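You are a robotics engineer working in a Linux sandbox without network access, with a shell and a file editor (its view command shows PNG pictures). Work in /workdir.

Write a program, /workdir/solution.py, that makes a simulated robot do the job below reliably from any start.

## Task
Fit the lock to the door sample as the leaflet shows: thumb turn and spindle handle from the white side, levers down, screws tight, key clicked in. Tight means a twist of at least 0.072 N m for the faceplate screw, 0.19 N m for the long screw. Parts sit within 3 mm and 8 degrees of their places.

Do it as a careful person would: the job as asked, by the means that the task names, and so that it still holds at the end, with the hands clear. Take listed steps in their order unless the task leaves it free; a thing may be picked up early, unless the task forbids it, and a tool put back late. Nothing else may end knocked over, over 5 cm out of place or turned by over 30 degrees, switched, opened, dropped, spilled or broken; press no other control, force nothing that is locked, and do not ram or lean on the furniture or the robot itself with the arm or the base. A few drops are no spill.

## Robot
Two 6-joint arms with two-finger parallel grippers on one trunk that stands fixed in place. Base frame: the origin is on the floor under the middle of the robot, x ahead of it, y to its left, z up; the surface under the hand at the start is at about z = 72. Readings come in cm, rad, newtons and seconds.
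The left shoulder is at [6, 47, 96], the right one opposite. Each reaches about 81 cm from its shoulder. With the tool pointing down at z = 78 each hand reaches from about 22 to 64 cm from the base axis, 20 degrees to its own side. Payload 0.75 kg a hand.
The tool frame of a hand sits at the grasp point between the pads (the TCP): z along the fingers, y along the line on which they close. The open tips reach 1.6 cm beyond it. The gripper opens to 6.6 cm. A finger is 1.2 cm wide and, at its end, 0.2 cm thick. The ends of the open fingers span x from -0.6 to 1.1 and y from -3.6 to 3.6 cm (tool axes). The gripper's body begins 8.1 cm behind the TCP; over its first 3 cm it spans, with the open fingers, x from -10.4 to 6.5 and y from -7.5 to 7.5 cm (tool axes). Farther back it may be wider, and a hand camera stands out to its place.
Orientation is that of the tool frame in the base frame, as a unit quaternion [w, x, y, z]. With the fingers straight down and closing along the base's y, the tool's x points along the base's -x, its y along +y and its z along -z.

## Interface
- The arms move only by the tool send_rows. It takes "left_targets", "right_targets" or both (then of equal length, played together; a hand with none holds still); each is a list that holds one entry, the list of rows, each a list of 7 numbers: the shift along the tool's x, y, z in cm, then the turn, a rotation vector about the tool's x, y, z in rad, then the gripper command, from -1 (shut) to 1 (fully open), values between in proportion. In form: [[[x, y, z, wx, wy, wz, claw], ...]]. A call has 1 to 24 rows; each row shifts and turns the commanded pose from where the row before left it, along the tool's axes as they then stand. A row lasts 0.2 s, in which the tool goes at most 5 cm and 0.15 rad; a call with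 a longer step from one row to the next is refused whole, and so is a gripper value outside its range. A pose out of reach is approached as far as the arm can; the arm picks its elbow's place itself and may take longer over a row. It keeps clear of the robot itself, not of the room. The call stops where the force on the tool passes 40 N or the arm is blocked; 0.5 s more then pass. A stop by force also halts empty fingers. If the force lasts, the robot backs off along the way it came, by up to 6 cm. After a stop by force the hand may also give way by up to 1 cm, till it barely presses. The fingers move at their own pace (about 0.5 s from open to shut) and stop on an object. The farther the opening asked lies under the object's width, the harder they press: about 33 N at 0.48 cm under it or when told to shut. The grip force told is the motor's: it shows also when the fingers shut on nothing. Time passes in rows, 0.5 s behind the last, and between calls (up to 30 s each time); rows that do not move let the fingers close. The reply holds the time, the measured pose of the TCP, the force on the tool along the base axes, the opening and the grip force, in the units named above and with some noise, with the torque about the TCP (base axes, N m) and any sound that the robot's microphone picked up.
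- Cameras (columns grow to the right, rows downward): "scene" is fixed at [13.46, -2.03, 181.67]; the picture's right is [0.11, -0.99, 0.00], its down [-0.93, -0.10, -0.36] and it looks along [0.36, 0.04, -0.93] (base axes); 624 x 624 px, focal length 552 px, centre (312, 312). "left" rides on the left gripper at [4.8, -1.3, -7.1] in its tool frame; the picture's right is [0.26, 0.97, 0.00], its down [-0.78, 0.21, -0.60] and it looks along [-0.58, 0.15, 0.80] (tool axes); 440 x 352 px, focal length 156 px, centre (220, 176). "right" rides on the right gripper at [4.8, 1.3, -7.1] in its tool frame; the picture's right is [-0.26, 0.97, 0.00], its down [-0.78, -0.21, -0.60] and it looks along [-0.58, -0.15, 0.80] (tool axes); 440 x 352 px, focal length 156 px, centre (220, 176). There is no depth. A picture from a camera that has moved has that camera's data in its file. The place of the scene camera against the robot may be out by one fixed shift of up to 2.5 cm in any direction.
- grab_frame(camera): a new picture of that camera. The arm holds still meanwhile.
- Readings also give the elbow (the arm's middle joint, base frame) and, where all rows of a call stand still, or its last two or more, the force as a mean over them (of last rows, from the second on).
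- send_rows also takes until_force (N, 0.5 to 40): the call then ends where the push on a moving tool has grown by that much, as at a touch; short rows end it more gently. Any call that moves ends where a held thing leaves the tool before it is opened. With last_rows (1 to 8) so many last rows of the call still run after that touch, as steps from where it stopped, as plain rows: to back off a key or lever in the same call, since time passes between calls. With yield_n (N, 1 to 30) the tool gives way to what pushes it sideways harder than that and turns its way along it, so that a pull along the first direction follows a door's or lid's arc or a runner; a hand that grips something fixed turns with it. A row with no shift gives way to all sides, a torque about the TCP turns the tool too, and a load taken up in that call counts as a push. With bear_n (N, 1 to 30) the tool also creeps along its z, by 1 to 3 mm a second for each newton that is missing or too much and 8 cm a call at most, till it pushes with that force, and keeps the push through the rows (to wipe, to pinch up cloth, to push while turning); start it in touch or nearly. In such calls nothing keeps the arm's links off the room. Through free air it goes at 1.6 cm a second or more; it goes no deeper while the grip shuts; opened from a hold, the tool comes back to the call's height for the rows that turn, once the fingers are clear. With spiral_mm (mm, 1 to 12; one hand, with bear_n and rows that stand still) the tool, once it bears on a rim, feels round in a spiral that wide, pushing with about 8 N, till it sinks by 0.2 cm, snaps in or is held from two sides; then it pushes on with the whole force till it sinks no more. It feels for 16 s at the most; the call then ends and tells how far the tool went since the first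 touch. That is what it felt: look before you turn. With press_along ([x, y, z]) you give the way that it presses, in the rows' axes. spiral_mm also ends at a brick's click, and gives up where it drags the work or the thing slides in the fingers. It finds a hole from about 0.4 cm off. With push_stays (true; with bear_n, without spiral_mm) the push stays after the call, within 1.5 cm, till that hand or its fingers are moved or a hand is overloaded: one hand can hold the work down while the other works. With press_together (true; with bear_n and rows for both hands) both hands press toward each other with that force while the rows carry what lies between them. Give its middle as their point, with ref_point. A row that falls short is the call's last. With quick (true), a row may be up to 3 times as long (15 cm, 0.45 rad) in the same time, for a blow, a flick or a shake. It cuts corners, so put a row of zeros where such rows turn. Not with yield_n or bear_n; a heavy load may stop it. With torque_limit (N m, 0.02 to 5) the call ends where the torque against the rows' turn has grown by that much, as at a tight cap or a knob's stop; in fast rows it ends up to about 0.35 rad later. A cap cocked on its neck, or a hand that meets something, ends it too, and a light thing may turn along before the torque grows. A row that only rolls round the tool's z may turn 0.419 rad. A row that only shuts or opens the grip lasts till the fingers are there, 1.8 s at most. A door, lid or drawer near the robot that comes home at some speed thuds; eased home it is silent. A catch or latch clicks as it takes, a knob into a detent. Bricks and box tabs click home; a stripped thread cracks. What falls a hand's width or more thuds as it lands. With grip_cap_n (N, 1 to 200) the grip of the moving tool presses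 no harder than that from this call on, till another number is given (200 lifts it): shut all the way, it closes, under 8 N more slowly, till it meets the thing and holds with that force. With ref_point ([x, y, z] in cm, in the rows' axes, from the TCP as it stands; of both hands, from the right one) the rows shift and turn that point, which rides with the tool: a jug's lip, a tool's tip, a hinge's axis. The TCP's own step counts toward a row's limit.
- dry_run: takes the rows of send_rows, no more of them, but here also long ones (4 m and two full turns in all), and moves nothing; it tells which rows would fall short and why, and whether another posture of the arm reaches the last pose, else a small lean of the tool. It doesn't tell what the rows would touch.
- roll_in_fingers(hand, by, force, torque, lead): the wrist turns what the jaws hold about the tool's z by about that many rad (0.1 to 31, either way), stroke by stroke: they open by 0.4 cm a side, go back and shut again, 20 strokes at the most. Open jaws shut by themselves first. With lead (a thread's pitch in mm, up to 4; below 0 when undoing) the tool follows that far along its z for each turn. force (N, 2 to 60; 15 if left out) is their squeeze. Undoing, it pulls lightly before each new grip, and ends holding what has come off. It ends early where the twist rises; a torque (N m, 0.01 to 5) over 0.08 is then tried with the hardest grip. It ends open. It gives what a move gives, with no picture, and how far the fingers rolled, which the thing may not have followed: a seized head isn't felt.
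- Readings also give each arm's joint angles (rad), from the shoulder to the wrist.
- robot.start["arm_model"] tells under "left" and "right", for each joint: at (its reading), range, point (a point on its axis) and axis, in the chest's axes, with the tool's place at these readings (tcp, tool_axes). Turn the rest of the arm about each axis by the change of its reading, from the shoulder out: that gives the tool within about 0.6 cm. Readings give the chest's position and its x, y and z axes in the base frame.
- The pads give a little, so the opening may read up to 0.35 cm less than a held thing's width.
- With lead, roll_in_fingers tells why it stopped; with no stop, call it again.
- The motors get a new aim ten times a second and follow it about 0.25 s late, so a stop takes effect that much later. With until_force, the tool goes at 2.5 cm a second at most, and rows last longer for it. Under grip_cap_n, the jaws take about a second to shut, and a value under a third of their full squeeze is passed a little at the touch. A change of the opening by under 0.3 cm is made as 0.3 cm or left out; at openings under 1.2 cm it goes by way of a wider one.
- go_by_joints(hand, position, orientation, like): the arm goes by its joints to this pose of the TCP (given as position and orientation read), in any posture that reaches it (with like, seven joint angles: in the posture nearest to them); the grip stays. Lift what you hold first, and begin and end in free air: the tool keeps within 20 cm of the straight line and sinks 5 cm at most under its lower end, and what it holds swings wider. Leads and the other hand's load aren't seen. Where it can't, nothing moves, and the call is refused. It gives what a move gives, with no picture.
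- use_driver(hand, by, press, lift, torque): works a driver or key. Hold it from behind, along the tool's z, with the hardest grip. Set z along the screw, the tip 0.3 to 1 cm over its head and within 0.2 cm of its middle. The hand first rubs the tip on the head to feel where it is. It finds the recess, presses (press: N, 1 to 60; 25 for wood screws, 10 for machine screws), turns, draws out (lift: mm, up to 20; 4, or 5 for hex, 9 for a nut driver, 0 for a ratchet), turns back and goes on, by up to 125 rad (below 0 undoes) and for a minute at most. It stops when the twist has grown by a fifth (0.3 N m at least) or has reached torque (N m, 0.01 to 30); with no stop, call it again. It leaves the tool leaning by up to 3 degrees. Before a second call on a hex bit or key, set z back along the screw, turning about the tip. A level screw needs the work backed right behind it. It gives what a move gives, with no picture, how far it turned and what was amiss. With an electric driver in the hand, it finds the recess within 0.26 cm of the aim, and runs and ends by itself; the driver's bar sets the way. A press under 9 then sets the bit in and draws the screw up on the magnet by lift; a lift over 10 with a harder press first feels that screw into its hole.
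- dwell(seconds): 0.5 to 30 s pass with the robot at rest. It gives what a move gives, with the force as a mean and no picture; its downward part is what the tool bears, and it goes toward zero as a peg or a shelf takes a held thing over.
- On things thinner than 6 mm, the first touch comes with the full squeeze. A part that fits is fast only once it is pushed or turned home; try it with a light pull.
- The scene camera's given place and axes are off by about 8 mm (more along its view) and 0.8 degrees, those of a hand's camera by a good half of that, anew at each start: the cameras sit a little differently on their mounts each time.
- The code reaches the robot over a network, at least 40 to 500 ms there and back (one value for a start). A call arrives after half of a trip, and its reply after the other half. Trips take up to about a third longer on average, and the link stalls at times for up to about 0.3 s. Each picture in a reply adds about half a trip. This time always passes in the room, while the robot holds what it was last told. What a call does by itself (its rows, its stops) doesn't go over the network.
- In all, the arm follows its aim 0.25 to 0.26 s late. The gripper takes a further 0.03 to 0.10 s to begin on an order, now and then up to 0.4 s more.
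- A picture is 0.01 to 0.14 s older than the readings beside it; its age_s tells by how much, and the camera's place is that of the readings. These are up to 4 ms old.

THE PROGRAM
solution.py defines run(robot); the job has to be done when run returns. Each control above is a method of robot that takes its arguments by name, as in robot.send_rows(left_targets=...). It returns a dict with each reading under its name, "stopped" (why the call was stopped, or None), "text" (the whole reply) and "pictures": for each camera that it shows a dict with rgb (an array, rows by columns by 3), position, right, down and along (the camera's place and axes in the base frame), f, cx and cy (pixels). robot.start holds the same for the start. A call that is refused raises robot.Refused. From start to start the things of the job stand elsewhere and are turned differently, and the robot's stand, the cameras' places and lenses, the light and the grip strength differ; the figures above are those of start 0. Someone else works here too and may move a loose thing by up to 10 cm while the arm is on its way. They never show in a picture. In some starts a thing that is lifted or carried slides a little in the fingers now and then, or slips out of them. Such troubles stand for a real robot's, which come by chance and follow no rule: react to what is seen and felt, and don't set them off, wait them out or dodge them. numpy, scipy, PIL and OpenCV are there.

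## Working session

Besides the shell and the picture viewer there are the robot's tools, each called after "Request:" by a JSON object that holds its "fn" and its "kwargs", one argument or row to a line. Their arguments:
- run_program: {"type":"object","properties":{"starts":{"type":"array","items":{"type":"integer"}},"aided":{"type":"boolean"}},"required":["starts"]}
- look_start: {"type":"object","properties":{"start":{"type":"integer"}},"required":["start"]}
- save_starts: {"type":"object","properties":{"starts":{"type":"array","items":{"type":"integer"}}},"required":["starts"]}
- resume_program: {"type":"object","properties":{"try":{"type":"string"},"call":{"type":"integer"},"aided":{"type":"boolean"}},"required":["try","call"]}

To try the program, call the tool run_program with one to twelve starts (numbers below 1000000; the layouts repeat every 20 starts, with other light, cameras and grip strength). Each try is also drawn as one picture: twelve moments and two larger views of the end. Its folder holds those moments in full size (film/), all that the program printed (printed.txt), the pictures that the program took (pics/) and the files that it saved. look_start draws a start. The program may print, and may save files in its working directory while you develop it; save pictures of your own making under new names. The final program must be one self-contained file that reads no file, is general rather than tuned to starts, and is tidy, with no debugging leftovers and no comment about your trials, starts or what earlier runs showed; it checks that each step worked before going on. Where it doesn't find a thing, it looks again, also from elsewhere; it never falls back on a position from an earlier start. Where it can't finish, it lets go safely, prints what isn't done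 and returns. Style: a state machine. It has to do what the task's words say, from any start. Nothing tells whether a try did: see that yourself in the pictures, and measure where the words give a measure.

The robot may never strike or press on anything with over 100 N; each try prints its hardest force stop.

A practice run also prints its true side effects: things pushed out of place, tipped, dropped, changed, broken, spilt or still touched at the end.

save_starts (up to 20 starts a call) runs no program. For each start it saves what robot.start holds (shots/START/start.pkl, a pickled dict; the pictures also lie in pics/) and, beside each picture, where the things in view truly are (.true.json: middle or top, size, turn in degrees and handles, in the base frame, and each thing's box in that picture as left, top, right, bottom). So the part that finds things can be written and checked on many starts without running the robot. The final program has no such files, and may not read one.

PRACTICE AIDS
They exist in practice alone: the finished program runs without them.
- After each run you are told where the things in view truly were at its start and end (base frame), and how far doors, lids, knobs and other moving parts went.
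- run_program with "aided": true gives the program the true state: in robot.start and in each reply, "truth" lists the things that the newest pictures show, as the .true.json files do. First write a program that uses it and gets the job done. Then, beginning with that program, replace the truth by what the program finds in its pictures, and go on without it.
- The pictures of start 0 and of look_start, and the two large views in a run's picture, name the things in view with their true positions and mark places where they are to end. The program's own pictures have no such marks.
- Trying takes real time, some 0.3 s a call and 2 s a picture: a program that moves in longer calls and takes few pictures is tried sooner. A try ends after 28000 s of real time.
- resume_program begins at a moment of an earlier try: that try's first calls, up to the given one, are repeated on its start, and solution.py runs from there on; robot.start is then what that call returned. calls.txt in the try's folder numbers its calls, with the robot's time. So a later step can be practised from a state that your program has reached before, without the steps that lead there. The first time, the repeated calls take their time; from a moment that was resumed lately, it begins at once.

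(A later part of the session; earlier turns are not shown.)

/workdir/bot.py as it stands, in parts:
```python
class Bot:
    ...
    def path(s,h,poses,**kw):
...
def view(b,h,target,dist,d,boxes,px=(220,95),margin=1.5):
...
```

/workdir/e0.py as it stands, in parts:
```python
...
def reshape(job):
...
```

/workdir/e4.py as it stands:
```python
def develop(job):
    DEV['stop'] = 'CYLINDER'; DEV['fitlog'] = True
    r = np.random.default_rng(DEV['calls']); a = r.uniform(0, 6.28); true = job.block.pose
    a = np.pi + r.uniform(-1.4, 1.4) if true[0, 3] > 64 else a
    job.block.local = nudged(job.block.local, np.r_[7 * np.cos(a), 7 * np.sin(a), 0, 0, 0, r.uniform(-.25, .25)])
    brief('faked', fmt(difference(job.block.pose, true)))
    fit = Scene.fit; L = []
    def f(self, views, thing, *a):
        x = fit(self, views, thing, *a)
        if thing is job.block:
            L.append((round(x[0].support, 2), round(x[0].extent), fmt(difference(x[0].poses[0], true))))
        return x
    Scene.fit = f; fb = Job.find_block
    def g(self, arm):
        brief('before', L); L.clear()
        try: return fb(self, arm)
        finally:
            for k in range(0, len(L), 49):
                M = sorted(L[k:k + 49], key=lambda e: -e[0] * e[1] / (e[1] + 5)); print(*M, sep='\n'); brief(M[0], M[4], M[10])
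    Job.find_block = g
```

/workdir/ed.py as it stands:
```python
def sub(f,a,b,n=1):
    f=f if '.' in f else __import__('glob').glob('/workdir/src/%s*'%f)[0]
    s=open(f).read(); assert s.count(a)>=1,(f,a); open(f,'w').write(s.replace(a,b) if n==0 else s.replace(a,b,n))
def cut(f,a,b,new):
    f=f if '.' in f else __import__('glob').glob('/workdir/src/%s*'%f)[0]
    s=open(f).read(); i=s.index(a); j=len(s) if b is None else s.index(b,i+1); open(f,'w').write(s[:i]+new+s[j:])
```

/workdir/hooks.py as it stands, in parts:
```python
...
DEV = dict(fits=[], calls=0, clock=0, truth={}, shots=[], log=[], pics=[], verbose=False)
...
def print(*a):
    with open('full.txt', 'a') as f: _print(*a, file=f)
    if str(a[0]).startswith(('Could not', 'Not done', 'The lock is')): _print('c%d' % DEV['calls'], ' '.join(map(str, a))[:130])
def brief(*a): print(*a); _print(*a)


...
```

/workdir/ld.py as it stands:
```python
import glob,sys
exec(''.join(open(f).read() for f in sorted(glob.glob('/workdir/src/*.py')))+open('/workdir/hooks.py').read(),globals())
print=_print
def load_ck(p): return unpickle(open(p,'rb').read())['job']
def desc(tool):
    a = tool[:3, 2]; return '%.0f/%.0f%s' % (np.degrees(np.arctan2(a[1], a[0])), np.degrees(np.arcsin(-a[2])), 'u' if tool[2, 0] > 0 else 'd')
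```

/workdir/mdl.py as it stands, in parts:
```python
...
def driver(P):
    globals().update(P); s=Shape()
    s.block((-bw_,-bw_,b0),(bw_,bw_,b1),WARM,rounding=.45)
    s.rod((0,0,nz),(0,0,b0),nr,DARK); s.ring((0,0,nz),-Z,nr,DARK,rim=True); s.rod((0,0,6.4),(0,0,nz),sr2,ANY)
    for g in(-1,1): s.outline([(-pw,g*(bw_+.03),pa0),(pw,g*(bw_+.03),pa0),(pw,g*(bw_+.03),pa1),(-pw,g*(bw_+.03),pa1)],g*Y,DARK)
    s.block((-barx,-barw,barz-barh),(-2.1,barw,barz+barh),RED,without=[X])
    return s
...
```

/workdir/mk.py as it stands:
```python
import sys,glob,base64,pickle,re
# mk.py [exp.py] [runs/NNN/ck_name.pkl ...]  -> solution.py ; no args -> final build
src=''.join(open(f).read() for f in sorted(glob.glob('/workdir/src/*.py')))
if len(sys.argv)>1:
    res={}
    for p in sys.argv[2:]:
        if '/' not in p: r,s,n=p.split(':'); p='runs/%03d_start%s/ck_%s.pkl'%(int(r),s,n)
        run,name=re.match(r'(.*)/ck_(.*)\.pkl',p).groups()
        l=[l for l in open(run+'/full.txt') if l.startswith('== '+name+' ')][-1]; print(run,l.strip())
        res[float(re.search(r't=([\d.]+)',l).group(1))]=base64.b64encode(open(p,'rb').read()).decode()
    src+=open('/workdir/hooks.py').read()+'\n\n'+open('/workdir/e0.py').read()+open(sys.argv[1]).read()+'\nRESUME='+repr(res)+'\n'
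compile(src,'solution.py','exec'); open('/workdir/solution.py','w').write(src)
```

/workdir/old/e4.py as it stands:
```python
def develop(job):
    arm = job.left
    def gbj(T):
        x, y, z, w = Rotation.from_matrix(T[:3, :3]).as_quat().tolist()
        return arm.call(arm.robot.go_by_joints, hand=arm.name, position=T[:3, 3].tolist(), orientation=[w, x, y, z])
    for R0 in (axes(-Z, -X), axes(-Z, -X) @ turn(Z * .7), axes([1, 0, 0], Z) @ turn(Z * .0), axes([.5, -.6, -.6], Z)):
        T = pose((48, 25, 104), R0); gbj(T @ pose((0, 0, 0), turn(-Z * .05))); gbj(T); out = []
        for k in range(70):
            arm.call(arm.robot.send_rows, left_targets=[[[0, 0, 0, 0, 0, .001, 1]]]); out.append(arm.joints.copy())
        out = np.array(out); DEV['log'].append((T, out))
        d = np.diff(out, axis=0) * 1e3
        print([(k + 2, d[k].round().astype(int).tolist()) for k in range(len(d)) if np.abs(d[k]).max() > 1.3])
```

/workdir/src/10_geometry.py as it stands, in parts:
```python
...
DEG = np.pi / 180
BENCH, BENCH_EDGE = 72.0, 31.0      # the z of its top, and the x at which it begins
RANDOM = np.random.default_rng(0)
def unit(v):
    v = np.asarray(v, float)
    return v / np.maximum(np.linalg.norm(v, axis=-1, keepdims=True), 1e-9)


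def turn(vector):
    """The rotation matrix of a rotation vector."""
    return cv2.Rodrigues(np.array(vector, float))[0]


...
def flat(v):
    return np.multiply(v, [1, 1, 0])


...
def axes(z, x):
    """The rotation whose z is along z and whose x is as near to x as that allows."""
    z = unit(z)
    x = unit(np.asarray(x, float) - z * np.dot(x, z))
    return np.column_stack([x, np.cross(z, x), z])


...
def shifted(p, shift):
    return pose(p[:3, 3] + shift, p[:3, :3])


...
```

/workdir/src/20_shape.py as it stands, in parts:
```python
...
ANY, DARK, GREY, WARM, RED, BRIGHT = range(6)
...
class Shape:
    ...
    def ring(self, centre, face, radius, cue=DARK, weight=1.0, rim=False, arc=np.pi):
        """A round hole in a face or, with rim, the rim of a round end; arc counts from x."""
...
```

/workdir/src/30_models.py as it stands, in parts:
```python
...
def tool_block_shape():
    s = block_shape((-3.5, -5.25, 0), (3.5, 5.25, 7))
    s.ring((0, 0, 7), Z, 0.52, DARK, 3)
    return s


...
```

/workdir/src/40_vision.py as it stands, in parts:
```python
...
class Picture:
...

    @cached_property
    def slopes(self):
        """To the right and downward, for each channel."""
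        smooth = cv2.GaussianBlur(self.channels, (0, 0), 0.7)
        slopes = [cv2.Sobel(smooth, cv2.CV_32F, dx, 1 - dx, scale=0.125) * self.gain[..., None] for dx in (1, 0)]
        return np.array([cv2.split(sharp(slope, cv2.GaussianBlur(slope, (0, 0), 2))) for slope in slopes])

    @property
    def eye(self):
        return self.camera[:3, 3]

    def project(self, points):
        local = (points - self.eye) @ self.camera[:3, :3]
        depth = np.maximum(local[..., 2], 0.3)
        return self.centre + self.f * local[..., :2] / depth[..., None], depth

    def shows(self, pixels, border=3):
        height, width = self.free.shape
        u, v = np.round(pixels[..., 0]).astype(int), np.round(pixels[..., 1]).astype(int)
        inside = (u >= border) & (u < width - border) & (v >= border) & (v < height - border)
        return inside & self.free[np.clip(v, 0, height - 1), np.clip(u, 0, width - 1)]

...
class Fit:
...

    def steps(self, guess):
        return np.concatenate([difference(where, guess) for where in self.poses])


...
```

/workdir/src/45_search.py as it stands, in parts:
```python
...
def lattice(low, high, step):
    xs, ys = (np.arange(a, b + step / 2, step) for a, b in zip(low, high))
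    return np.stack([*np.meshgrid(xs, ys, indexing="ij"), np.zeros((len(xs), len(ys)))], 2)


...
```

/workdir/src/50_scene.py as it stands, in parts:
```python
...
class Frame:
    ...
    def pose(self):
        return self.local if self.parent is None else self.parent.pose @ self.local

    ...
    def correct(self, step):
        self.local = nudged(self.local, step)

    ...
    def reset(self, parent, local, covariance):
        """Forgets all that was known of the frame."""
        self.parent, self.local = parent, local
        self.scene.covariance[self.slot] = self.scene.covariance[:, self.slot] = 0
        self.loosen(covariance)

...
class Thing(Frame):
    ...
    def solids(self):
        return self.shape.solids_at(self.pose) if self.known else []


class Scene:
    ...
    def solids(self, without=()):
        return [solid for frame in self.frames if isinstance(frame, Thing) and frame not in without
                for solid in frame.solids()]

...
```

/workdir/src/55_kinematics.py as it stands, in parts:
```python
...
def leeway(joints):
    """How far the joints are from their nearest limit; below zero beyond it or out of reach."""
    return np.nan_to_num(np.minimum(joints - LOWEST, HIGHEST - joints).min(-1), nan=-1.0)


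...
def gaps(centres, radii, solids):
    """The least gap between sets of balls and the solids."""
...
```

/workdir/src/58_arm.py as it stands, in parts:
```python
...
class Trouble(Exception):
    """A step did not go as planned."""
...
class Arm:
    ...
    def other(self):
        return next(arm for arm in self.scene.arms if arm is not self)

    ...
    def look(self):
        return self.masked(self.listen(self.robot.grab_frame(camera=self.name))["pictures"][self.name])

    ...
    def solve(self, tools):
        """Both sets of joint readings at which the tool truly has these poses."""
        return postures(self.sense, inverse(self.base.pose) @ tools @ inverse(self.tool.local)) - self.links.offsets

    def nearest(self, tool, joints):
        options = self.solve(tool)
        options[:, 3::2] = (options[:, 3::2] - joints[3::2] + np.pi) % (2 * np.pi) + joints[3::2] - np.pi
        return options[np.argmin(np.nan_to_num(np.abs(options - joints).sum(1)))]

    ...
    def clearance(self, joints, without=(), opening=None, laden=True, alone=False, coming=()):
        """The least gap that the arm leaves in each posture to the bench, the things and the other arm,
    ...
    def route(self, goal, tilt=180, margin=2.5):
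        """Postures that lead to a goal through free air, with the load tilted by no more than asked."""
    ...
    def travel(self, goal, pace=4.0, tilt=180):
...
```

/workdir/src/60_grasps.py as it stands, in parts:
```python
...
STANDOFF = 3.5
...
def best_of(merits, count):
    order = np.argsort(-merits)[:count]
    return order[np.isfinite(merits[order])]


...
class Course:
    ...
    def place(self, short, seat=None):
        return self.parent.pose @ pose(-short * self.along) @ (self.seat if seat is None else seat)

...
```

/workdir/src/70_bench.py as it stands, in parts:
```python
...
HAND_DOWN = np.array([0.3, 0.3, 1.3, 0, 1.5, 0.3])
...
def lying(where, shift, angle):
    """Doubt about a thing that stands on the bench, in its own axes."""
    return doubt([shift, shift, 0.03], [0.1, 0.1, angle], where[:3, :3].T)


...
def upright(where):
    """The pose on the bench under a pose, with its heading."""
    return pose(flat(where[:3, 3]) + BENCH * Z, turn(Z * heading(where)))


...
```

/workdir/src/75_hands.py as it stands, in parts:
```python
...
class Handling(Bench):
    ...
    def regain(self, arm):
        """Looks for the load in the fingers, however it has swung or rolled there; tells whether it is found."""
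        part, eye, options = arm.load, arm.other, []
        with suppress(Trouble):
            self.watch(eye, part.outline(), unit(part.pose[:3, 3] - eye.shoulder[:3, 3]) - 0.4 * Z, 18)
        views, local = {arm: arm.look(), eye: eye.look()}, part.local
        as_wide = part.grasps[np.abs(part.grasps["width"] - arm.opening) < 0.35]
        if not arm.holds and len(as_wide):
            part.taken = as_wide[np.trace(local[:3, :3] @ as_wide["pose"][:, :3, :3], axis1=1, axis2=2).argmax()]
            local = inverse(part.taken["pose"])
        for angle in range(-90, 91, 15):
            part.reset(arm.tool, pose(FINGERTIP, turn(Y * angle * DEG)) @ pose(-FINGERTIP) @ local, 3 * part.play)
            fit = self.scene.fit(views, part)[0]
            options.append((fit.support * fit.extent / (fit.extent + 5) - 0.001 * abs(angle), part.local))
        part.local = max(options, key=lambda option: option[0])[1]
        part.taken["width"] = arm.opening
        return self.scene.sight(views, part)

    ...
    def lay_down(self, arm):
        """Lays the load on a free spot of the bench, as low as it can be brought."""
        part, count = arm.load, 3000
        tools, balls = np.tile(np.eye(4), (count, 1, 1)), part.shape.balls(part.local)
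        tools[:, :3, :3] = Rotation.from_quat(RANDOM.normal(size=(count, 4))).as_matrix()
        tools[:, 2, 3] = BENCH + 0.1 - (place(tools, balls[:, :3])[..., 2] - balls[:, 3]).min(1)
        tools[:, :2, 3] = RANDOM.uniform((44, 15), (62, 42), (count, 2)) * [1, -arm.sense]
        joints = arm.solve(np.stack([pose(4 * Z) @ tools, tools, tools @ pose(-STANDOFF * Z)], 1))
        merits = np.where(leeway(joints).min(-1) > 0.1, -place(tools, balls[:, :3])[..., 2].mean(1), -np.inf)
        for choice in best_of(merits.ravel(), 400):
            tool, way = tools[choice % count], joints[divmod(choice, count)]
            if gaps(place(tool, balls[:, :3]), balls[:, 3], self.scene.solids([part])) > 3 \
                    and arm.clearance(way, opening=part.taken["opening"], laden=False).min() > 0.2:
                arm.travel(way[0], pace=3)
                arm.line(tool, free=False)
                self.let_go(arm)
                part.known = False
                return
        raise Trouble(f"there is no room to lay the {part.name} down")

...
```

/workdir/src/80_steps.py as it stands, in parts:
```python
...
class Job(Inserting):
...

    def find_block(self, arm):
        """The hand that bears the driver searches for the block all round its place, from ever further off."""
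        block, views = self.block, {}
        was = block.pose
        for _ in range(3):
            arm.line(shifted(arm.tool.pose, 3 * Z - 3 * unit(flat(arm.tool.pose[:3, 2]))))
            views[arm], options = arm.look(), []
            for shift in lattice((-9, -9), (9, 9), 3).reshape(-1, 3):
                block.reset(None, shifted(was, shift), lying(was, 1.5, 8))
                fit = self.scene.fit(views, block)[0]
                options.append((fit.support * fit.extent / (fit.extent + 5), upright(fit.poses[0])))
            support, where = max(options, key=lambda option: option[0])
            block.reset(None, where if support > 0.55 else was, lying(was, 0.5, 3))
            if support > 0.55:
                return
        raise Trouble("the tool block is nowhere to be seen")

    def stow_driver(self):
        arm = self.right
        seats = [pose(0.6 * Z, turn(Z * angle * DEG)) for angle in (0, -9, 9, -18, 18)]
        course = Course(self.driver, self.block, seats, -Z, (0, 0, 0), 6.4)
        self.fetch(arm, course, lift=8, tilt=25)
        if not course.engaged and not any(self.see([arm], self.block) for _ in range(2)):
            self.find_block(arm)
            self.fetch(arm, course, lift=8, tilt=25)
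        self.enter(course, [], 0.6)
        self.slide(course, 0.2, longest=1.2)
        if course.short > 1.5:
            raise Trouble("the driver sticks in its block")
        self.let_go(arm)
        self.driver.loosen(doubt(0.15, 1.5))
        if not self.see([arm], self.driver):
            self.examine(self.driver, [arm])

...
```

```bash
cd /workdir && sed -i "s/print(\*M, sep='\\\\n')/print('\\\\n'.join(map(str, M)))/; s/round(x\[0\].support, 2)/round(float(x[0].support), 2)/" e4.py && grep -n 'join' e4.py | cut -c1-150; python3 mk.py e4.py 99:228:STOW 99:261:STOW 99:140:STOW 99:236:STOW >/dev/null; tail -25 runs/102_start236/full.txt | cut -c1-150 | head -14
```

```text
19:                M = sorted(L[k:k + 49], key=lambda e: -e[0] * e[1] / (e[1] + 5)); print('\n'.join(map(str, M))); brief(M[0], M[4], M[10])
    raise Trouble("the tool block is nowhere to be seen")
<run_path>.Trouble: the tool block is nowhere to be seen

During handling of the above exception, another exception occurred:

Traceback (most recent call last):
  File "solution.py", line 2804, in run
    DEV['job'] = job; develop(job); Job = once; _run(robot); checkpoint(job, 'END')
                                                ~~~~^^^^^^^
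  File "solution.py", line 2668, in run
    actions[state]()
    ~~~~~~~~~~~~~~^^
  File "solution.py", line 2785, in g
    f()
```

Request:
{"fn": "resume_program", "kwargs": {
  "try": "099_start236",
  "call": 281
}}

```text
start 236: the program ran to its end; ended at 1146 s after 224 calls; force stops 0; side effects: none; picture: runs/103_start236/film.png
truly, at the start (base frame, cm): mortise lock middle [53.9, 23.6, 77.5], turned -98.0 degrees; lock cylinder middle [70.4, 36.3, 74.5], turned -141.0 degrees; spindle handle middle [52.6, 41.7, 72.9], turned 29.0 degrees; socket handle middle [50.1, -8.9, 72.9], turned 9.0 degrees; door key middle [60.5, -19.6, 74.4], turned -74.0 degrees; faceplate screw middle [44.1, -23.1, 76.8], turned -54.0 degrees; faceplate screw middle [46.5, -26.3, 76.8], turned -54.0 degrees; long screw middle [48.8, -29.5, 75.4], turned -54.0 degrees; screw stand middle [46.5, -26.3, 74.2], turned -54.0 degrees; lock holder middle [53.9, 23.6, 74.0], turned -98.0 degrees; door sample middle [62.0, 5.0, 81.2], turned -90.0 degrees; electric cross screwdriver middle [61.8, -34.7, 87.9], turned -59.0 degrees; key rest middle [60.6, -19.7, 73.0], turned -74.0 degrees; way bar (green end pushed in: it drives in; red: o middle [61.4, -34.9, 82.8], slid to 0.5 (shut -0.5, open 0.5)
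truly, at the end (base frame, cm): mortise lock middle [60.1, 5.1, 87.7], turned -90.0 degrees; lock cylinder middle [70.4, 36.3, 74.5], turned -141.0 degrees; spindle handle middle [52.6, 41.7, 72.9], turned 29.0 degrees; socket handle middle [50.1, -8.9, 72.9], turned 9.0 degrees; door key middle [60.5, -19.6, 74.4], turned -74.0 degrees; faceplate screw middle [49.9, 5.1, 89.7], turned -12.0 degrees; faceplate screw middle [70.1, 5.1, 89.7], turned -172.0 degrees; long screw middle [48.8, -29.5, 75.4], turned -53.0 degrees; electric cross screwdriver shaft middle [42.4, -33.1, 74.1], turned to -4698.9 degrees (shut 0.0, open 360.0); electric cross screwdriver middle [47.4, -42.2, 74.1], turned -151.0 degrees; screw stand middle [46.5, -26.3, 74.2], turned -53.0 degrees; tool block middle [61.7, -34.6, 75.5], turned -59.0 degrees; lock holder middle [53.9, 23.5, 74.0], turned -98.0 degrees
truly, parts that move: way bar (green end pushed in: it drives in; red: o slides from -5 (shut) to 5 (open) mm: 5 at the start, 5 to 5 on the way, 5 at the end; electric cross screwdriver shaft turns from 0 (shut) to 360 (open) degrees: -4698.9 at the start, -4698.9 to -4698.9 on the way, -4698.9 at the end
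0.1 13.7]'), (0.44, 23, '[-12.04 5.09 -0.01 | -0.1 -0.0 8.2]'), (0.39, 23, '[-14.92 7.01 -0.03 | -0.1 0.0 13.7]'), (0.29, 4, '[-12.30 11.52 0.01 | -0.0 -0.0 10.2]'), (0.38, 20, '[-9.77 -0.76 0.02 | 0.3 0.0 9.8]'), (0.45, 19, '[-5.73 1.80 0.09 | 0.2 -0.1 11.8]'), (0.4, 22, '[-12.03 4.93 0.08 | 0.4 0.1 12.0]'), (0.4, 22, '[-12.04 4.97 0.04 | 0.2 0.1 14.6]'), (0.52, 8, '[-10.71 7.86 0.06 | 0.2 0.0 12.5]'), (0.29, 4, '[-9.54 8.39 0.00 | -0.0 -0.0 10.2]'), (0.0, 0, '[-9.57 11.41 0.00 | -0.0 -0.0 11.6]'), (0.41, 19, '[-5.71 1.78 0.07 | 0.4 -0.0 11.7]'), (0.46, 18, '[-5.71 1.82 0.07 | 0.3 -0.0 11.8]'), (0.54, 8, '[-5.92 5.16 0.09 | 0.3 0.0 10.1]'), (0.56, 8, '[-5.87 5.20 0.06 | 0.2 -0.0 11.2]'), (0.59, 9, '[-6.77 5.07 -0.01 | -0.0 -0.0 10.1]'), (0.39, 5, '[-6.70 8.47 0.01 | -0.0 -0.0 9.5]'), (0.0, 0, '[-6.57 11.41 0.00 | -0.0 -0.0 11.6]'), (0.34, 21, '[-4.23 -0.39 0.03 | 0.3 0.0 10.7]'), (0.46, 19, '[-5.70 1.84 0.03 | 0.3 0.1 11.7]'), (0.48, 19, '[-5.69 1.89 0.01 | 0.2 0.1 11.9]'), (0.62, 8, '[-5.42 5.36 0.03 | 0.2 0.1 7.3]'), (0.0, 0, '[-3.57 5.41 0.00 | -0.0 -0.0 11.6]'), (0.0, 0, '[-3.57 8.41 0.00 | -0.0 -0.0 11.6]'), (0.0, 0, '[-3.57 11.41 0.00 | -0.0 -0.0 11.6]'), (0.0, 0, '[-0.57 -6.59 0.00 | -0.0 -0.0 11.6]'), (0.64, 5, '[-0.01 0.18 0.04 | 0.2 -0.0 4.7]'), (0.5, 18, '[-5.67 1.94 -0.04 | 0.2 0.2 12.3]'), (0.51, 4, '[-1.27 2.72 0.00 | 0.0 0.0 10.5]'), (0.58, 8, '[-1.91 5.54 -0.02 | 0.0 0.0 11.6]'), (0.51, 8, '[-1.78 5.69 -0.09 | -0.2 0.0 11.6]'), (0.0, 0, '[-0.57 11.41 0.00 | -0.0 -0.0 11.6]'), (0.0, 0, '[2.43 -6.59 0.00 | -0.0 -0.0 11.6]'), (0.0, 0, '[2.43 -3.59 0.00 | -0.0 -0.0 11.6]'), (0.0, 0, '[2.43 -0.59 0.00 | -0.0 -0.0 11.6]'), (0.55, 4, '[0.45 1.28 -0.05 | -0.0 0.1 12.1]'), (0.0, 0, '[2.43 5.41 0.00 | -0.0 -0.0 11.6]'), (0.0, 0, '[2.43 8.41 0.00 | -0.0 -0.0 11.6]'),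 (0.0, 0, '[2.43 11.41 0.00 | -0.0 -0.0 11.6]'), (0.39, 25, '[-7.02 5.10 0.14 | 0.5 0.1 12.5]'), (0.4, 25, '[-7.03 5.10 0.13 | 0.5 0.1 12.4]')]
(0.83, 6, '[0.19 0.52 0.08 | 0.0 -0.1 1.0]') (0.53, 10, '[-4.05 6.86 0.02 | 0.1 -0.0 7.6]') (0.39, 22, '[-8.17 3.82 0.03 | 0.2 0.1 9.3]')
(0.78, 7, '[-3.36 6.04 0.02 | 0.0 -0.0 10.8]') (0.49, 19, '[-8.42 0.87 0.01 | 0.0 -0.0 4.9]') (0.47, 21, '[-8.44 0.87 0.00 | 0.3 0.1 5.0]')
(0.62, 8, '[-5.57 5.25 0.02 | 0.2 0.1 8.3]') (0.59, 8, '[-6.23 5.04 0.06 | 0.2 -0.0 13.1]') (0.42, 20, '[-10.85 1.34 0.01 | 0.4 0.2 8.9]')
c505 Not done: put the driver back; put the cylinder in from the white side; set the long screw; tighten the long screw; put the driver
```

Request:
{"fn": "resume_program", "kwargs": {
  "try": "099_start261",
  "call": 312
}}

```text
start 261: the program ran to its end; ended at 672 s after 31 calls; force stops 0; side effects: none; picture: runs/104_start261/film.png
truly, at the start (base frame, cm): mortise lock middle [51.2, 12.8, 77.5], turned -69.0 degrees; lock cylinder middle [49.5, 31.5, 74.5], turned -153.0 degrees; spindle handle middle [37.1, 30.6, 72.9], turned -2.0 degrees; socket handle middle [35.1, -19.9, 72.9], turned 4.0 degrees; door key middle [50.5, -25.0, 74.4], turned -93.0 degrees; faceplate screw middle [47.1, -31.7, 76.8], turned -81.0 degrees; faceplate screw middle [47.7, -35.7, 76.8], turned -81.0 degrees; long screw middle [48.3, -39.7, 75.4], turned -81.0 degrees; lock holder middle [51.2, 12.8, 74.0], turned -69.0 degrees; door sample middle [52.0, -5.0, 81.2], turned -90.0 degrees; cylinder rest middle [50.0, 30.6, 73.0], turned -86.0 degrees
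truly, at the end (base frame, cm): mortise lock middle [38.0, -5.0, 87.7], turned -90.0 degrees; spindle handle middle [37.1, 30.6, 72.9], turned -2.0 degrees; socket handle middle [35.1, -19.9, 72.9], turned 4.0 degrees; door key middle [50.5, -25.0, 74.4], turned -93.0 degrees; faceplate screw middle [27.8, -5.1, 89.7], turned -157.0 degrees; long screw middle [48.3, -39.7, 75.4], turned -81.0 degrees; electric cross screwdriver middle [59.9, -37.2, 87.9], turned -58.0 degrees; way bar (green end pushed in: it drives in; red: o middle [59.4, -37.4, 82.8], slid to 0.5 (shut -0.5, open 0.5); electric cross screwdriver shaft middle [59.8, -37.1, 77.5], turned to -4684.0 degrees (shut 0.0, open 360.0); tool block middle [59.8, -37.1, 75.5], turned -76.0 degrees; screw stand middle [47.7, -35.7, 74.2], turned -81.0 degrees; key rest middle [50.5, -25.2, 73.0], turned -93.0 degrees; tape measure middle [87.0, -32.0, 75.3], turned -70.0 degrees; door sample middle [37.9, -5.0, 81.2], turned -89.0 degrees; pencil middle [85.0, -51.0, 72.4], turned -80.0 degrees
truly, parts that move: way bar (green end pushed in: it drives in; red: o slides from -5 (shut) to 5 (open) mm: 5 at the start, 5 to 5 on the way, 5 at the end; electric cross screwdriver shaft turns from 0 (shut) to 360 (open) degrees: -4684 at the start, -4684 to -4684 on the way, -4684 at the end
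faked [-6.67 -2.12 0.00 | -0.0 -0.0 -4.0]
before [(0.1, 48, '[-6.70 -2.16 0.00 | -0.0 0.0 -3.7]'), (0.1, 48, '[-6.70 -2.17 0.00 | -0.0 0.0 -3.7]')]
(0.74, 32, '[0.07 -0.03 -0.02 | 0.0 0.0 0.2]') (0.73, 32, '[0.05 -0.02 0.01 | -0.0 -0.0 0.1]') (0.73, 32, '[0.05 -0.00 0.00 | -0.0 0.0 0.2]')
```

```bash
cd /workdir && cat > /tmp/e.py <<'E'
import sys; sys.path.insert(0,'/workdir')
from ed import *
cut('80','    def find_block(','    def stow_driver(','''    def find_block(self, arm):
        """The hand that bears the driver draws back and searches for the block all round its place."""
        block, was, tool = self.block, self.block.pose, arm.tool.pose
        ahead, options = unit(flat(tool[:3, 2])), [(0.55, was)]
        for aside in (0, 7, -7):
            with suppress(Trouble):
                lookout = shifted(tool, 5 * Z - 6 * ahead + aside * np.cross(Z, ahead))
                arm.travel(arm.nearest(lookout, arm.joints), pace=3, tilt=25)
            views = {arm: arm.look()}
            for shift in lattice((-9, -9), (9, 9), 3).reshape(-1, 3):
                block.reset(None, shifted(was, shift), lying(was, 1.5, 8))
                fit = self.scene.fit(views, block)[0]
                options.append((fit.proof, upright(fit.poses[0])))
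        where = max(options, key=lambda option: option[0])[1]
        block.reset(None, where, lying(was, 0.5, 3))
        if where is was:
            raise Trouble("the tool block is nowhere to be seen")

''')
sub('40','''    def steps(self, guess):
''','''    @property
    def proof(self):
        """The support, which counts for less where little of the shape is in view."""
        return self.support * self.extent / (self.extent + 5)

    def steps(self, guess):
''')
sub('75','''            fit = self.scene.fit(views, part)[0]
            options.append((fit.support * fit.extent / (fit.extent + 5) - 0.001 * abs(angle), part.local))
''','''            options.append((self.scene.fit(views, part)[0].proof - 0.001 * abs(angle), part.local))
''')
sub('30','''    s.ring((0, 0, 7), Z, 0.52, DARK, 3)
''','''    s.LEAST = 0.48
    s.ring((0, 0, 7), Z, 0.52, DARK, 3)
''')
sub('e4.py',"brief('before', L)","brief('before', L[-2:])")
sub('e4.py',"brief(M[0], M[4], M[10])","brief(M[0], M[10])")
E
python3 /tmp/e.py; python3 mk.py e4.py 99:228:STOW 99:261:STOW 99:140:STOW 99:236:STOW >/dev/null
```

```text
(no output)
```

Request:
{"fn": "resume_program", "kwargs": {
  "try": "099_start236",
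  "call": 281
}}

```text
start 236: the program ran to its end; ended at 673 s after 52 calls; force stops 0; side effects: none; picture: runs/105_start236/film.png
truly, at the start (base frame, cm): mortise lock middle [53.9, 23.6, 77.5], turned -98.0 degrees; lock cylinder middle [70.4, 36.3, 74.5], turned -141.0 degrees; spindle handle middle [52.6, 41.7, 72.9], turned 29.0 degrees; socket handle middle [50.1, -8.9, 72.9], turned 9.0 degrees; door key middle [60.5, -19.6, 74.4], turned -74.0 degrees; faceplate screw middle [44.1, -23.1, 76.8], turned -54.0 degrees; faceplate screw middle [46.5, -26.3, 76.8], turned -54.0 degrees; long screw middle [48.8, -29.5, 75.4], turned -54.0 degrees; screw stand middle [46.5, -26.3, 74.2], turned -54.0 degrees; lock holder middle [53.9, 23.6, 74.0], turned -98.0 degrees; door sample middle [62.0, 5.0, 81.2], turned -90.0 degrees; electric cross screwdriver middle [61.8, -34.7, 87.9], turned -59.0 degrees; key rest middle [60.6, -19.7, 73.0], turned -74.0 degrees; way bar (green end pushed in: it drives in; red: o middle [61.4, -34.9, 82.8], slid to 0.5 (shut -0.5, open 0.5)
truly, at the end (base frame, cm): mortise lock middle [48.9, 5.0, 87.7], turned -90.0 degrees; lock cylinder middle [70.4, 36.3, 74.5], turned -141.0 degrees; spindle handle middle [52.6, 41.7, 72.9], turned 29.0 degrees; socket handle middle [50.1, -8.9, 72.9], turned 9.0 degrees; door key middle [60.5, -19.6, 74.4], turned -74.0 degrees; faceplate screw middle [38.7, 5.0, 89.7], turned -12.0 degrees; faceplate screw middle [58.9, 4.9, 89.7], turned -172.0 degrees; long screw middle [48.8, -29.5, 75.4], turned -53.0 degrees; electric cross screwdriver middle [61.8, -34.6, 87.9], turned -41.0 degrees; way bar (green end pushed in: it drives in; red: o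 middle [61.5, -34.9, 82.8], slid to 0.5 (shut -0.5, open 0.5); electric cross screwdriver shaft middle [61.9, -34.5, 77.5], turned to -4698.9 degrees (shut 0.0, open 360.0); tool block middle [61.9, -34.5, 75.5], turned -59.0 degrees; screw stand middle [46.5, -26.3, 74.2], turned -53.0 degrees; key rest middle [60.6, -19.7, 73.0], turned -74.0 degrees; pencil middle [95.0, -41.0, 72.4], turned -80.0 degrees; tape measure middle [97.0, -22.0, 75.3], turned -70.0 degrees
truly, parts that move: way bar (green end pushed in: it drives in; red: o slides from -5 (shut) to 5 (open) mm: 5 at the start, 5 to 5 on the way, 5 at the end; electric cross screwdriver shaft turns from 0 (shut) to 360 (open) degrees: -4698.9 at the start, -4698.9 to -4698.9 on the way, -4698.9 at the end
faked [-6.57 2.41 0.00 | 0.0 -0.0 11.7]
before [(0.12, 39, '[-6.47 2.40 0.01 | -0.0 -0.1 11.6]'), (0.13, 39, '[-6.47 2.40 0.01 | -0.0 -0.1 11.6]')]
(0.46, 34, '[-11.00 2.36 0.00 | -0.0 -0.0 -6.0]') (0.67, 6, '[-12.25 11.67 0.01 | -0.0 -0.0 9.8]')
(0.66, 9, '[-11.19 9.99 0.01 | -0.0 -0.0 6.9]') (0.52, 9, '[-12.54 9.88 0.00 | -0.0 -0.0 12.5]')
(0.83, 24, '[-0.18 0.05 0.00 | -0.0 -0.0 1.1]') (0.82, 24, '[-0.19 0.07 -0.01 | -0.1 -0.1 1.2]')
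```

Request:
{"fn": "resume_program", "kwargs": {
  "try": "099_start228",
  "call": 290
}}

```text
start 228: the program ran to its end; ended at 1017 s after 157 calls; force stops 0; side effects: wj lock tools power is still touched; picture: runs/106_start228/film.png
truly, at the start (base frame, cm): mortise lock middle [60.7, 16.6, 77.5], turned -74.0 degrees; lock cylinder middle [67.3, 31.0, 74.5], turned -149.0 degrees; spindle handle middle [46.4, 33.2, 72.9], turned -20.0 degrees; socket handle middle [49.7, -28.2, 72.9], turned 20.0 degrees; door key middle [55.2, -18.8, 74.4], turned -80.0 degrees; faceplate screw middle [54.6, -37.5, 76.8], turned -103.0 degrees; faceplate screw middle [53.7, -41.4, 76.8], turned -103.0 degrees; long screw middle [52.8, -45.3, 75.4], turned -103.0 degrees; door sample middle [57.0, -5.0, 81.2], turned -90.0 degrees; key rest middle [55.3, -18.9, 73.0], turned -80.0 degrees; lock holder middle [60.7, 16.6, 74.0], turned -74.0 degrees; screw stand middle [53.7, -41.4, 74.2], turned -103.0 degrees; electric cross screwdriver middle [70.2, -37.1, 87.9], turned -90.0 degrees; way bar (green end pushed in: it drives in; red: o middle [69.7, -37.1, 82.8], slid to 0.5 (shut -0.5, open 0.5)
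truly, at the end (base frame, cm): mortise lock middle [47.5, -4.0, 87.7], turned -91.0 degrees; lock cylinder middle [67.3, 31.0, 74.5], turned -149.0 degrees; spindle handle middle [46.4, 33.2, 72.9], turned -20.0 degrees; socket handle middle [49.7, -28.2, 72.9], turned 20.0 degrees; door key middle [55.2, -18.8, 74.4], turned -80.0 degrees; faceplate screw middle [37.4, -3.8, 89.7], turned 143.0 degrees; faceplate screw middle [57.6, -4.2, 89.7], turned -134.0 degrees; long screw middle [52.8, -45.3, 75.4], turned -103.0 degrees; electric cross screwdriver middle [57.0, -35.6, 101.6], turned -115.0 degrees; way bar (green end pushed in: it drives in; red: o middle [56.6, -35.4, 96.5], slid to 0.5 (shut -0.5, open 0.5); electric cross screwdriver shaft middle [57.1, -35.6, 91.2], turned to -4630.0 degrees (shut 0.0, open 360.0); screw stand middle [53.7, -41.4, 74.2], turned -103.0 degrees; tool block middle [70.2, -37.2, 75.5], turned -90.0 degrees; key rest middle [55.3, -18.9, 73.0], turned -80.0 degrees; door sample middle [47.5, -4.0, 81.2], turned -91.0 degrees; tape measure middle [92.0, -32.0, 75.3], turned -70.0 degrees
truly, parts that move: way bar (green end pushed in: it drives in; red: o slides from -5 (shut) to 5 (open) mm: 5 at the start, 5 to 5 on the way, 5 at the end; electric cross screwdriver shaft turns from 0 (shut) to 360 (open) degrees: -4630 at the start, -4630 to -4630 on the way, -4630 at the end
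0.1 -2.0]')
c342 Could not put the driver back: the tool block is nowhere to be seen
before [(0.3, 45, '[-4.98 4.81 -0.01 | -0.1 0.0 -4.7]'), (0.3, 45, '[-4.98 4.81 -0.01 | -0.1 0.0 -4.8]')]
(0.78, 8, '[-1.52 0.98 0.02 | -0.1 -0.0 -5.9]') (0.38, 27, '[-6.03 7.56 -0.01 | -0.3 -0.1 -4.0]')
(0.78, 8, '[0.46 7.52 0.03 | 0.1 -0.0 -4.5]') (0.36, 27, '[-3.96 14.19 -0.07 | 0.3 0.1 -3.8]')
(0.86, 5, '[-0.02 -0.08 0.02 | -0.1 -0.1 -2.1]') (0.4, 39, '[-14.47 13.35 -0.03 | -0.1 0.0 -3.9]')
c363 Could not put the driver back: the tool block is nowhere to be seen
before [(0.35, 34, '[-2.39 6.06 0.19 | 0.1 -0.2 -6.1]'), (0.35, 34, '[-2.38 6.07 0.18 | 0.1 -0.2 -5.9]')]
(0.65, 12, '[-1.90 3.20 -0.01 | 0.2 -0.0 -1.7]') (0.59, 12, '[-2.08 3.37 0.10 | -0.3 -0.2 1.4]')
(0.61, 10, '[0.38 9.77 -0.02 | 0.2 0.0 -3.2]') (0.39, 17, '[-6.10 6.62 0.06 | 0.0 -0.1 -2.5]')
(0.88, 5, '[0.06 0.04 -0.02 | -0.1 0.0 -1.6]') (0.52, 13, '[-4.10 -2.97 0.13 | -0.1 -0.2 0.0]')
c383 Could not put the driver back: the tool block is nowhere to be seen
before [(0.37, 33, '[-2.04 5.87 0.22 | 0.2 -0.3 -2.3]'), (0.36, 32, '[-2.02 5.88 0.22 | 0.2 -0.3 -2.2]')]
(0.77, 6, '[0.01 -2.21 0.09 | -0.1 -0.1 -4.8]') (0.48, 20, '[-2.84 4.41 -0.02 | -0.2 0.0 -2.3]')
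(0.47, 21, '[0.15 10.69 0.23 | -0.1 -0.4 -4.8]') (0.47, 17, '[-5.34 6.74 0.07 | 0.1 -0.2 -5.7]')
(0.74, 7, '[0.78 0.51 -0.01 | -0.1 0.0 8.7]') (0.4, 27, '[-6.36 -1.46 0.05 | 0.1 -0.1 -2.0]')
c403 Could not put the driver back: the tool block is nowhere to be seen
before [(0.3, 45, '[-4.87 4.97 -0.00 | -0.0 0.0 -4.7]'), (0.3, 45, '[-4.88 4.99 -0.02 | -0.0 0.0 -4.7]')]
(0.63, 12, '[-2.68 3.61 0.00 | 0.1 -0.0 -2.7]') (0.39, 25, '[-10.47 21.98 0.10 | 0.3 -0.0 -1.0]')
(0.48, 20, '[-0.37 11.08 0.06 | -0.0 -0.1 -5.0]') (0.41, 14, '[-4.86 6.40 0.17 | -0.0 -0.3 -6.1]')
(0.51, 20, '[-6.52 -1.37 0.08 | 0.0 -0.1 -5.3]') (0.44, 13, '[-2.32 4.88 -0.14 | -0.1 0.1 -4.3]')
c424 Could not put the driver back: the tool block is nowhere to be seen
before [(0.28, 45, '[-4.91 5.01 -0.02 | -0.0 0.0 -4.8]'), (0.29, 44, '[-4.91 5.00 -0.02 | -0.0 0.0 -4.7]')]
(0.79, 7, '[-0.16 -1.97 0.08 | -0.1 -0.1 -3.3]') (0.44, 14, '[-3.19 4.15 -0.04 | -0.2 0.0 0.8]')
(0.53, 14, '[-0.14 10.47 -0.00 | 0.1 -0.0 -3.4]') (0.61, 7, '[1.62 5.20 0.02 | -0.0 -0.0 -4.2]')
(0.47, 22, '[-14.79 17.02 0.05 | 0.2 0.0 -4.2]') (0.38, 37, '[-14.39 13.84 0.06 | 0.3 0.0 -1.6]')
c447 Not done: put the driver back; put the cylinder in from the white side; set the long screw; tighten the long screw; put the driver
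```

```bash
cd /workdir && grep TROUBLE runs/106_start228/full.txt | tail -5 | cut -c1-200; ls runs/106_start228/ck* runs/106_start228/pics | head -20 | tr '\n' ' '; python3 - <<'E'
import cv2,glob,numpy as np
fs=sorted(glob.glob('/workdir/runs/106_start228/pics/*_right.png')); print(fs[:6])
ims=[cv2.resize(cv2.imread(f),(330,264),interpolation=cv2.INTER_AREA) for f in fs[1:5]]
cv2.imwrite('/workdir/v/a.png',np.hstack(ims))
E
```

```text
 TROUBLE c403 the tool block is nowhere to be seen < find_block stow_driver
 TROUBLE c424 the tool block is nowhere to be seen < find_block stow_driver
 TROUBLE c445 the tool block is nowhere to be seen < find_block stow_driver give_up
 TROUBLE c446 there is no room to lay the driver down < lay_down unload give_up
 TROUBLE c447 there is no room to lay the driver down < lay_down unload give_up
runs/106_start228/ck_END.pkl  runs/106_start228/pics: 338_right.json 338_right.png 339_right.json 339_right.png 341_right.json 341_right.png 343_right.json 343_right.png 345_right.json 345_right.png 352_right.json 352_right.png 353_left.json 353_left.png 355_left.json 355_left.png 361_right.json ['/workdir/runs/106_start228/pics/338_right.png', '/workdir/runs/106_start228/pics/339_right.png', '/workdir/runs/106_start228/pics/341_right.png', '/workdir/runs/106_start228/pics/343_right.png', '/workdir/runs/106_start228/pics/345_right.png', '/workdir/runs/106_start228/pics/352_right.png']
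```

View /workdir/v/a.png

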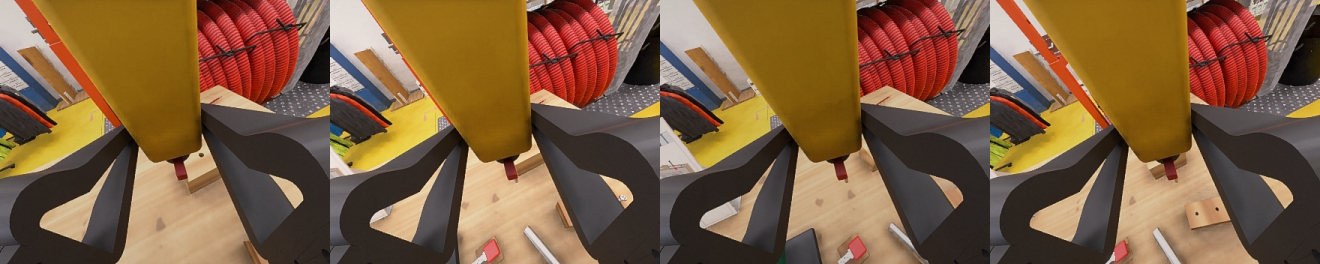

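```bash
cd /workdir && cat > /tmp/e.py <<'E'
import sys; sys.path.insert(0,'/workdir')
from ed import *
sub('80','"""The hand that bears the driver draws back and searches for the block all round its place."""','"""The hand that bears the driver sees only what is under it, so it goes all round the block\'s place."""')
sub('80','''        ahead, options = unit(flat(tool[:3, 2])), [(0.55, was)]
        for aside in (0, 7, -7):
            with suppress(Trouble):
                lookout = shifted(tool, 5 * Z - 6 * ahead + aside * np.cross(Z, ahead))
''','''        options = [(0.55, was)]
        for angle in np.arange(0, 360, 72) + RANDOM.uniform(0, 72):
            lookout = shifted(tool, 2 * Z + 2 * flat(tool[:3, 2]) + 6.5 * turn(Z * angle * DEG) @ X)
            with suppress(Trouble):
''')
cut('75','''        part, count = arm.load, 3000
''','''                arm.travel(way[0], pace=3)''','''        part, count = arm.load, 8000
        tools, balls = np.tile(np.eye(4), (count, 1, 1)), part.shape.balls(part.local)
        tools[:, :3, :3] = Rotation.from_quat(RANDOM.normal(size=(count, 4))).as_matrix()
        tools[:, 2, 3] = BENCH + 0.1 - (place(tools, balls[:, :3])[..., 2] - balls[:, 3]).min(1)
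        tools[:, :2, 3] = RANDOM.uniform((44, 15), (62, 42), (count, 2)) * [1, -arm.sense]
        joints = arm.solve(np.stack([pose(4 * Z) @ tools, tools, tools @ pose(-STANDOFF * Z)], 1))
        centres = place(tools, balls[:, :3])
        room = gaps(centres, balls[:, 3], self.scene.solids([part]))
        merits = np.where((leeway(joints).min(-1) > 0.1) & (room > 0.7),
                          0.5 * np.minimum(room, 3) - centres[..., 2].mean(1), -np.inf)
        for choice in best_of(merits.ravel(), 600):
            tool, way = tools[choice % count], joints[divmod(choice, count)]
            if arm.clearance(way, opening=part.taken["opening"], laden=False).min() > 0.2:
''')
E
python3 /tmp/e.py; cat > t_ld.py <<'E'
from ld import *
import time
for f in sorted(glob.glob('runs/09[349]_start*/ck_STOW.pkl'))+['runs/106_start228/ck_END.pkl']:
    job=load_ck(f); arm=job.driver.bearer; out=[]
    arm.other.links.readings=arm.other.nearest(pose((34,-40*arm.other.sense,108),axes(-Z,-X)),HAND_DOWN); arm.other.links.correct(0)
    def line(self,tool,**k):
        p=tool@job.driver.local; b=job.driver.shape.balls(p); out.append('axis z %.2f body h %.1f room %.1f'%(p[2,2],place(p,(0,0,15))[2]-72,gaps(b[:,:3],b[:,3],job.scene.solids([job.driver]))))
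    Arm.travel=lambda s,q,**k: out.append('route %s'%(s.route(q) is not None)); Arm.line=line; Job.let_go=lambda *a:None
    Trouble.__init__=Exception.__init__
    t=time.time()
    try: job.lay_down(arm)
    except Trouble as e: out.append(e)
    print(f[14:17],*out,'%.1fs'%(time.time()-t))
E
python3 t_ld.py
```

```text
121 route True axis z 0.04 body h 2.7 room 2.1 0.3s
123 route True axis z 0.04 body h 2.7 room 3.1 0.2s
127 route True axis z -0.00 body h 2.4 room 3.7 0.2s
128 route True axis z 0.11 body h 2.6 room 1.4 0.2s
129 route True axis z 0.06 body h 2.6 room 3.4 0.2s
130 route True axis z 0.02 body h 2.7 room 3.6 0.2s
138 route True axis z -0.03 body h 2.6 room 1.2 0.2s
142 route True axis z -0.07 body h 2.8 room 4.7 0.3s
144 route True axis z 0.02 body h 2.3 room 4.6 0.3s
146 route True axis z 0.06 body h 2.5 room 4.1 0.3s
151 route True axis z 0.04 body h 2.8 room 3.0 0.3s
152 route True axis z -0.10 body h 3.1 room 2.8 0.2s
157 route True axis z 0.02 body h 2.5 room 2.9 0.2s
140 route True axis z 0.06 body h 2.4 room 2.8 0.2s
207 route True axis z 0.00 body h 2.4 room 4.6 0.2s
208 route True axis z 0.14 body h 3.0 room 1.8 0.2s
214 route True axis z 0.08 body h 2.5 room 3.2 0.2s
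228 route True axis z 0.04 body h 2.6 room 2.3 0.2s
236 route True axis z -0.01 body h 2.9 room 3.3 0.3s
261 route True axis z 0.02 body h 2.4 room 1.9 0.4s
228 route True axis z -0.05 body h 2.9 room 1.2 0.2s
```

```bash
cd /workdir && grep -H 'Could not.*\(left the tool\|has slipped\|has moved\|not where\)' runs/0[89]*/full.txt | sed 's/runs.//; s/.full.txt:Could not//; s/stopped in row.*left the tool.*/LEFT/' | sort | uniq -c | cut -c5-120; python3 mk.py e4.py 99:228:STOW 99:261:STOW 99:140:STOW 99:236:STOW >/dev/null
```

```text
  1 081_start106 put the lock into its mortise: LEFT
  1 081_start106 put the spindle handle in from the white side: LEFT
  1 088_start103 set the far faceplate screw: the far screw is not where it was
  1 089_start111 snap the socket handle on: the socket handle has moved
  1 089_start117 click the key in: the key has slipped
  1 092_start134 snap the socket handle on: the socket handle is not where it was
  1 092_start135 snap the socket handle on: LEFT
  7 092_start137 click the key in: the key is not where it was
  1 092_start137 tighten the long screw: the driver is not where it was
  1 093_start127 set the far faceplate screw: the far screw is not where it was
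  1 093_start130 put the spindle handle in from the white side: LEFT
  1 093_start138 put the spindle handle in from the white side: LEFT
  2 094_start144 put the spindle handle in from the white side: the spindle handle is not where it was
  1 099_start140 put the spindle handle in from the white side: LEFT
  1 099_start214 set the far faceplate screw: the far screw is not where it was
  1 099_start214 snap the socket handle on: the socket handle is not where it was
```

Request:
{"fn": "resume_program", "kwargs": {
  "try": "099_start228",
  "call": 290
}}

```text
start 228: the program ran to its end; ended at 650 s after 38 calls; force stops 0; side effects: none; picture: runs/107_start228/film.png
truly, at the start (base frame, cm): mortise lock middle [60.7, 16.6, 77.5], turned -74.0 degrees; lock cylinder middle [67.3, 31.0, 74.5], turned -149.0 degrees; spindle handle middle [46.4, 33.2, 72.9], turned -20.0 degrees; socket handle middle [49.7, -28.2, 72.9], turned 20.0 degrees; door key middle [55.2, -18.8, 74.4], turned -80.0 degrees; faceplate screw middle [54.6, -37.5, 76.8], turned -103.0 degrees; faceplate screw middle [53.7, -41.4, 76.8], turned -103.0 degrees; long screw middle [52.8, -45.3, 75.4], turned -103.0 degrees; door sample middle [57.0, -5.0, 81.2], turned -90.0 degrees; key rest middle [55.3, -18.9, 73.0], turned -80.0 degrees; lock holder middle [60.7, 16.6, 74.0], turned -74.0 degrees; screw stand middle [53.7, -41.4, 74.2], turned -103.0 degrees; electric cross screwdriver middle [70.2, -37.1, 87.9], turned -90.0 degrees; way bar (green end pushed in: it drives in; red: o middle [69.7, -37.1, 82.8], slid to 0.5 (shut -0.5, open 0.5)
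truly, at the end (base frame, cm): mortise lock middle [47.5, -4.0, 87.7], turned -91.0 degrees; lock cylinder middle [67.3, 31.0, 74.5], turned -149.0 degrees; spindle handle middle [46.4, 33.2, 72.9], turned -20.0 degrees; socket handle middle [49.7, -28.2, 72.9], turned 20.0 degrees; faceplate screw middle [37.4, -3.8, 89.7], turned 143.0 degrees; faceplate screw middle [57.6, -4.2, 89.7], turned -134.0 degrees; long screw middle [52.8, -45.3, 75.4], turned -103.0 degrees; electric cross screwdriver middle [70.1, -37.0, 87.9], turned -108.0 degrees; way bar (green end pushed in: it drives in; red: o middle [69.7, -36.9, 82.8], slid to 0.5 (shut -0.5, open 0.5); electric cross screwdriver shaft middle [70.3, -37.2, 77.5], turned to -4630.0 degrees (shut 0.0, open 360.0); tool block middle [70.4, -37.2, 75.5], turned -90.0 degrees; screw stand middle [53.7, -41.4, 74.2], turned -103.0 degrees; tape measure middle [92.0, -32.0, 75.3], turned -70.0 degrees; pencil middle [90.0, -51.0, 72.4], turned -80.0 degrees; door sample middle [47.5, -4.0, 81.2], turned -91.0 degrees
truly, parts that move: way bar (green end pushed in: it drives in; red: o slides from -5 (shut) to 5 (open) mm: 5 at the start, 5 to 5 on the way, 5 at the end; electric cross screwdriver shaft turns from 0 (shut) to 360 (open) degrees: -4630 at the start, -4630 to -4630 on the way, -4630 at the end
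faked [-4.66 5.22 0.00 | 0.0 0.0 -4.5]
before [(0.2, 46, '[-4.97 4.98 -0.03 | -0.1 0.2 -4.6]'), (0.18, 46, '[-4.94 5.00 -0.03 | -0.1 0.2 -4.6]')]
(0.57, 8, '[-0.16 -0.18 0.00 | 0.0 -0.0 -2.6]') (0.29, 7, '[1.57 -0.19 -0.00 | 0.0 -0.0 -2.8]')
(0.67, 7, '[2.63 5.70 0.01 | -0.0 -0.0 -3.7]') (0.4, 10, '[4.54 14.07 0.01 | 0.0 -0.0 -9.3]')
(0.73, 9, '[-1.61 0.42 0.02 | -0.0 -0.0 -6.9]') (0.35, 24, '[-2.47 0.97 0.00 | -0.0 -0.0 -1.2]')
(0.67, 36, '[-0.06 -0.13 0.01 | -0.0 -0.0 -1.7]') (0.67, 36, '[-0.04 -0.13 -0.00 | -0.0 -0.0 -1.6]')
(0.78, 51, '[-0.06 -0.17 0.01 | -0.0 -0.0 -1.5]') (0.78, 51, '[-0.06 -0.17 0.01 | -0.0 -0.0 -1.5]')
```

```bash
cd /workdir && cat > e5.py <<'E'
def develop(job):
    DEV['stop'] = 'CYLINDER'; DEV['fitlog'] = True
    job.block.reset(None, pose((61.7, -34.6, 72), turn(Z * 31 * DEG)), lying(np.eye(4), .6, 3))
E
python3 mk.py e5.py 103:236:END; tail -2 runs/103_start236/calls.txt
```

```text
runs/103_start236 == END  call 505  t=1146.3  cpu 170
504 1145.0 s send_rows
505 1146.3 s send_rows
```

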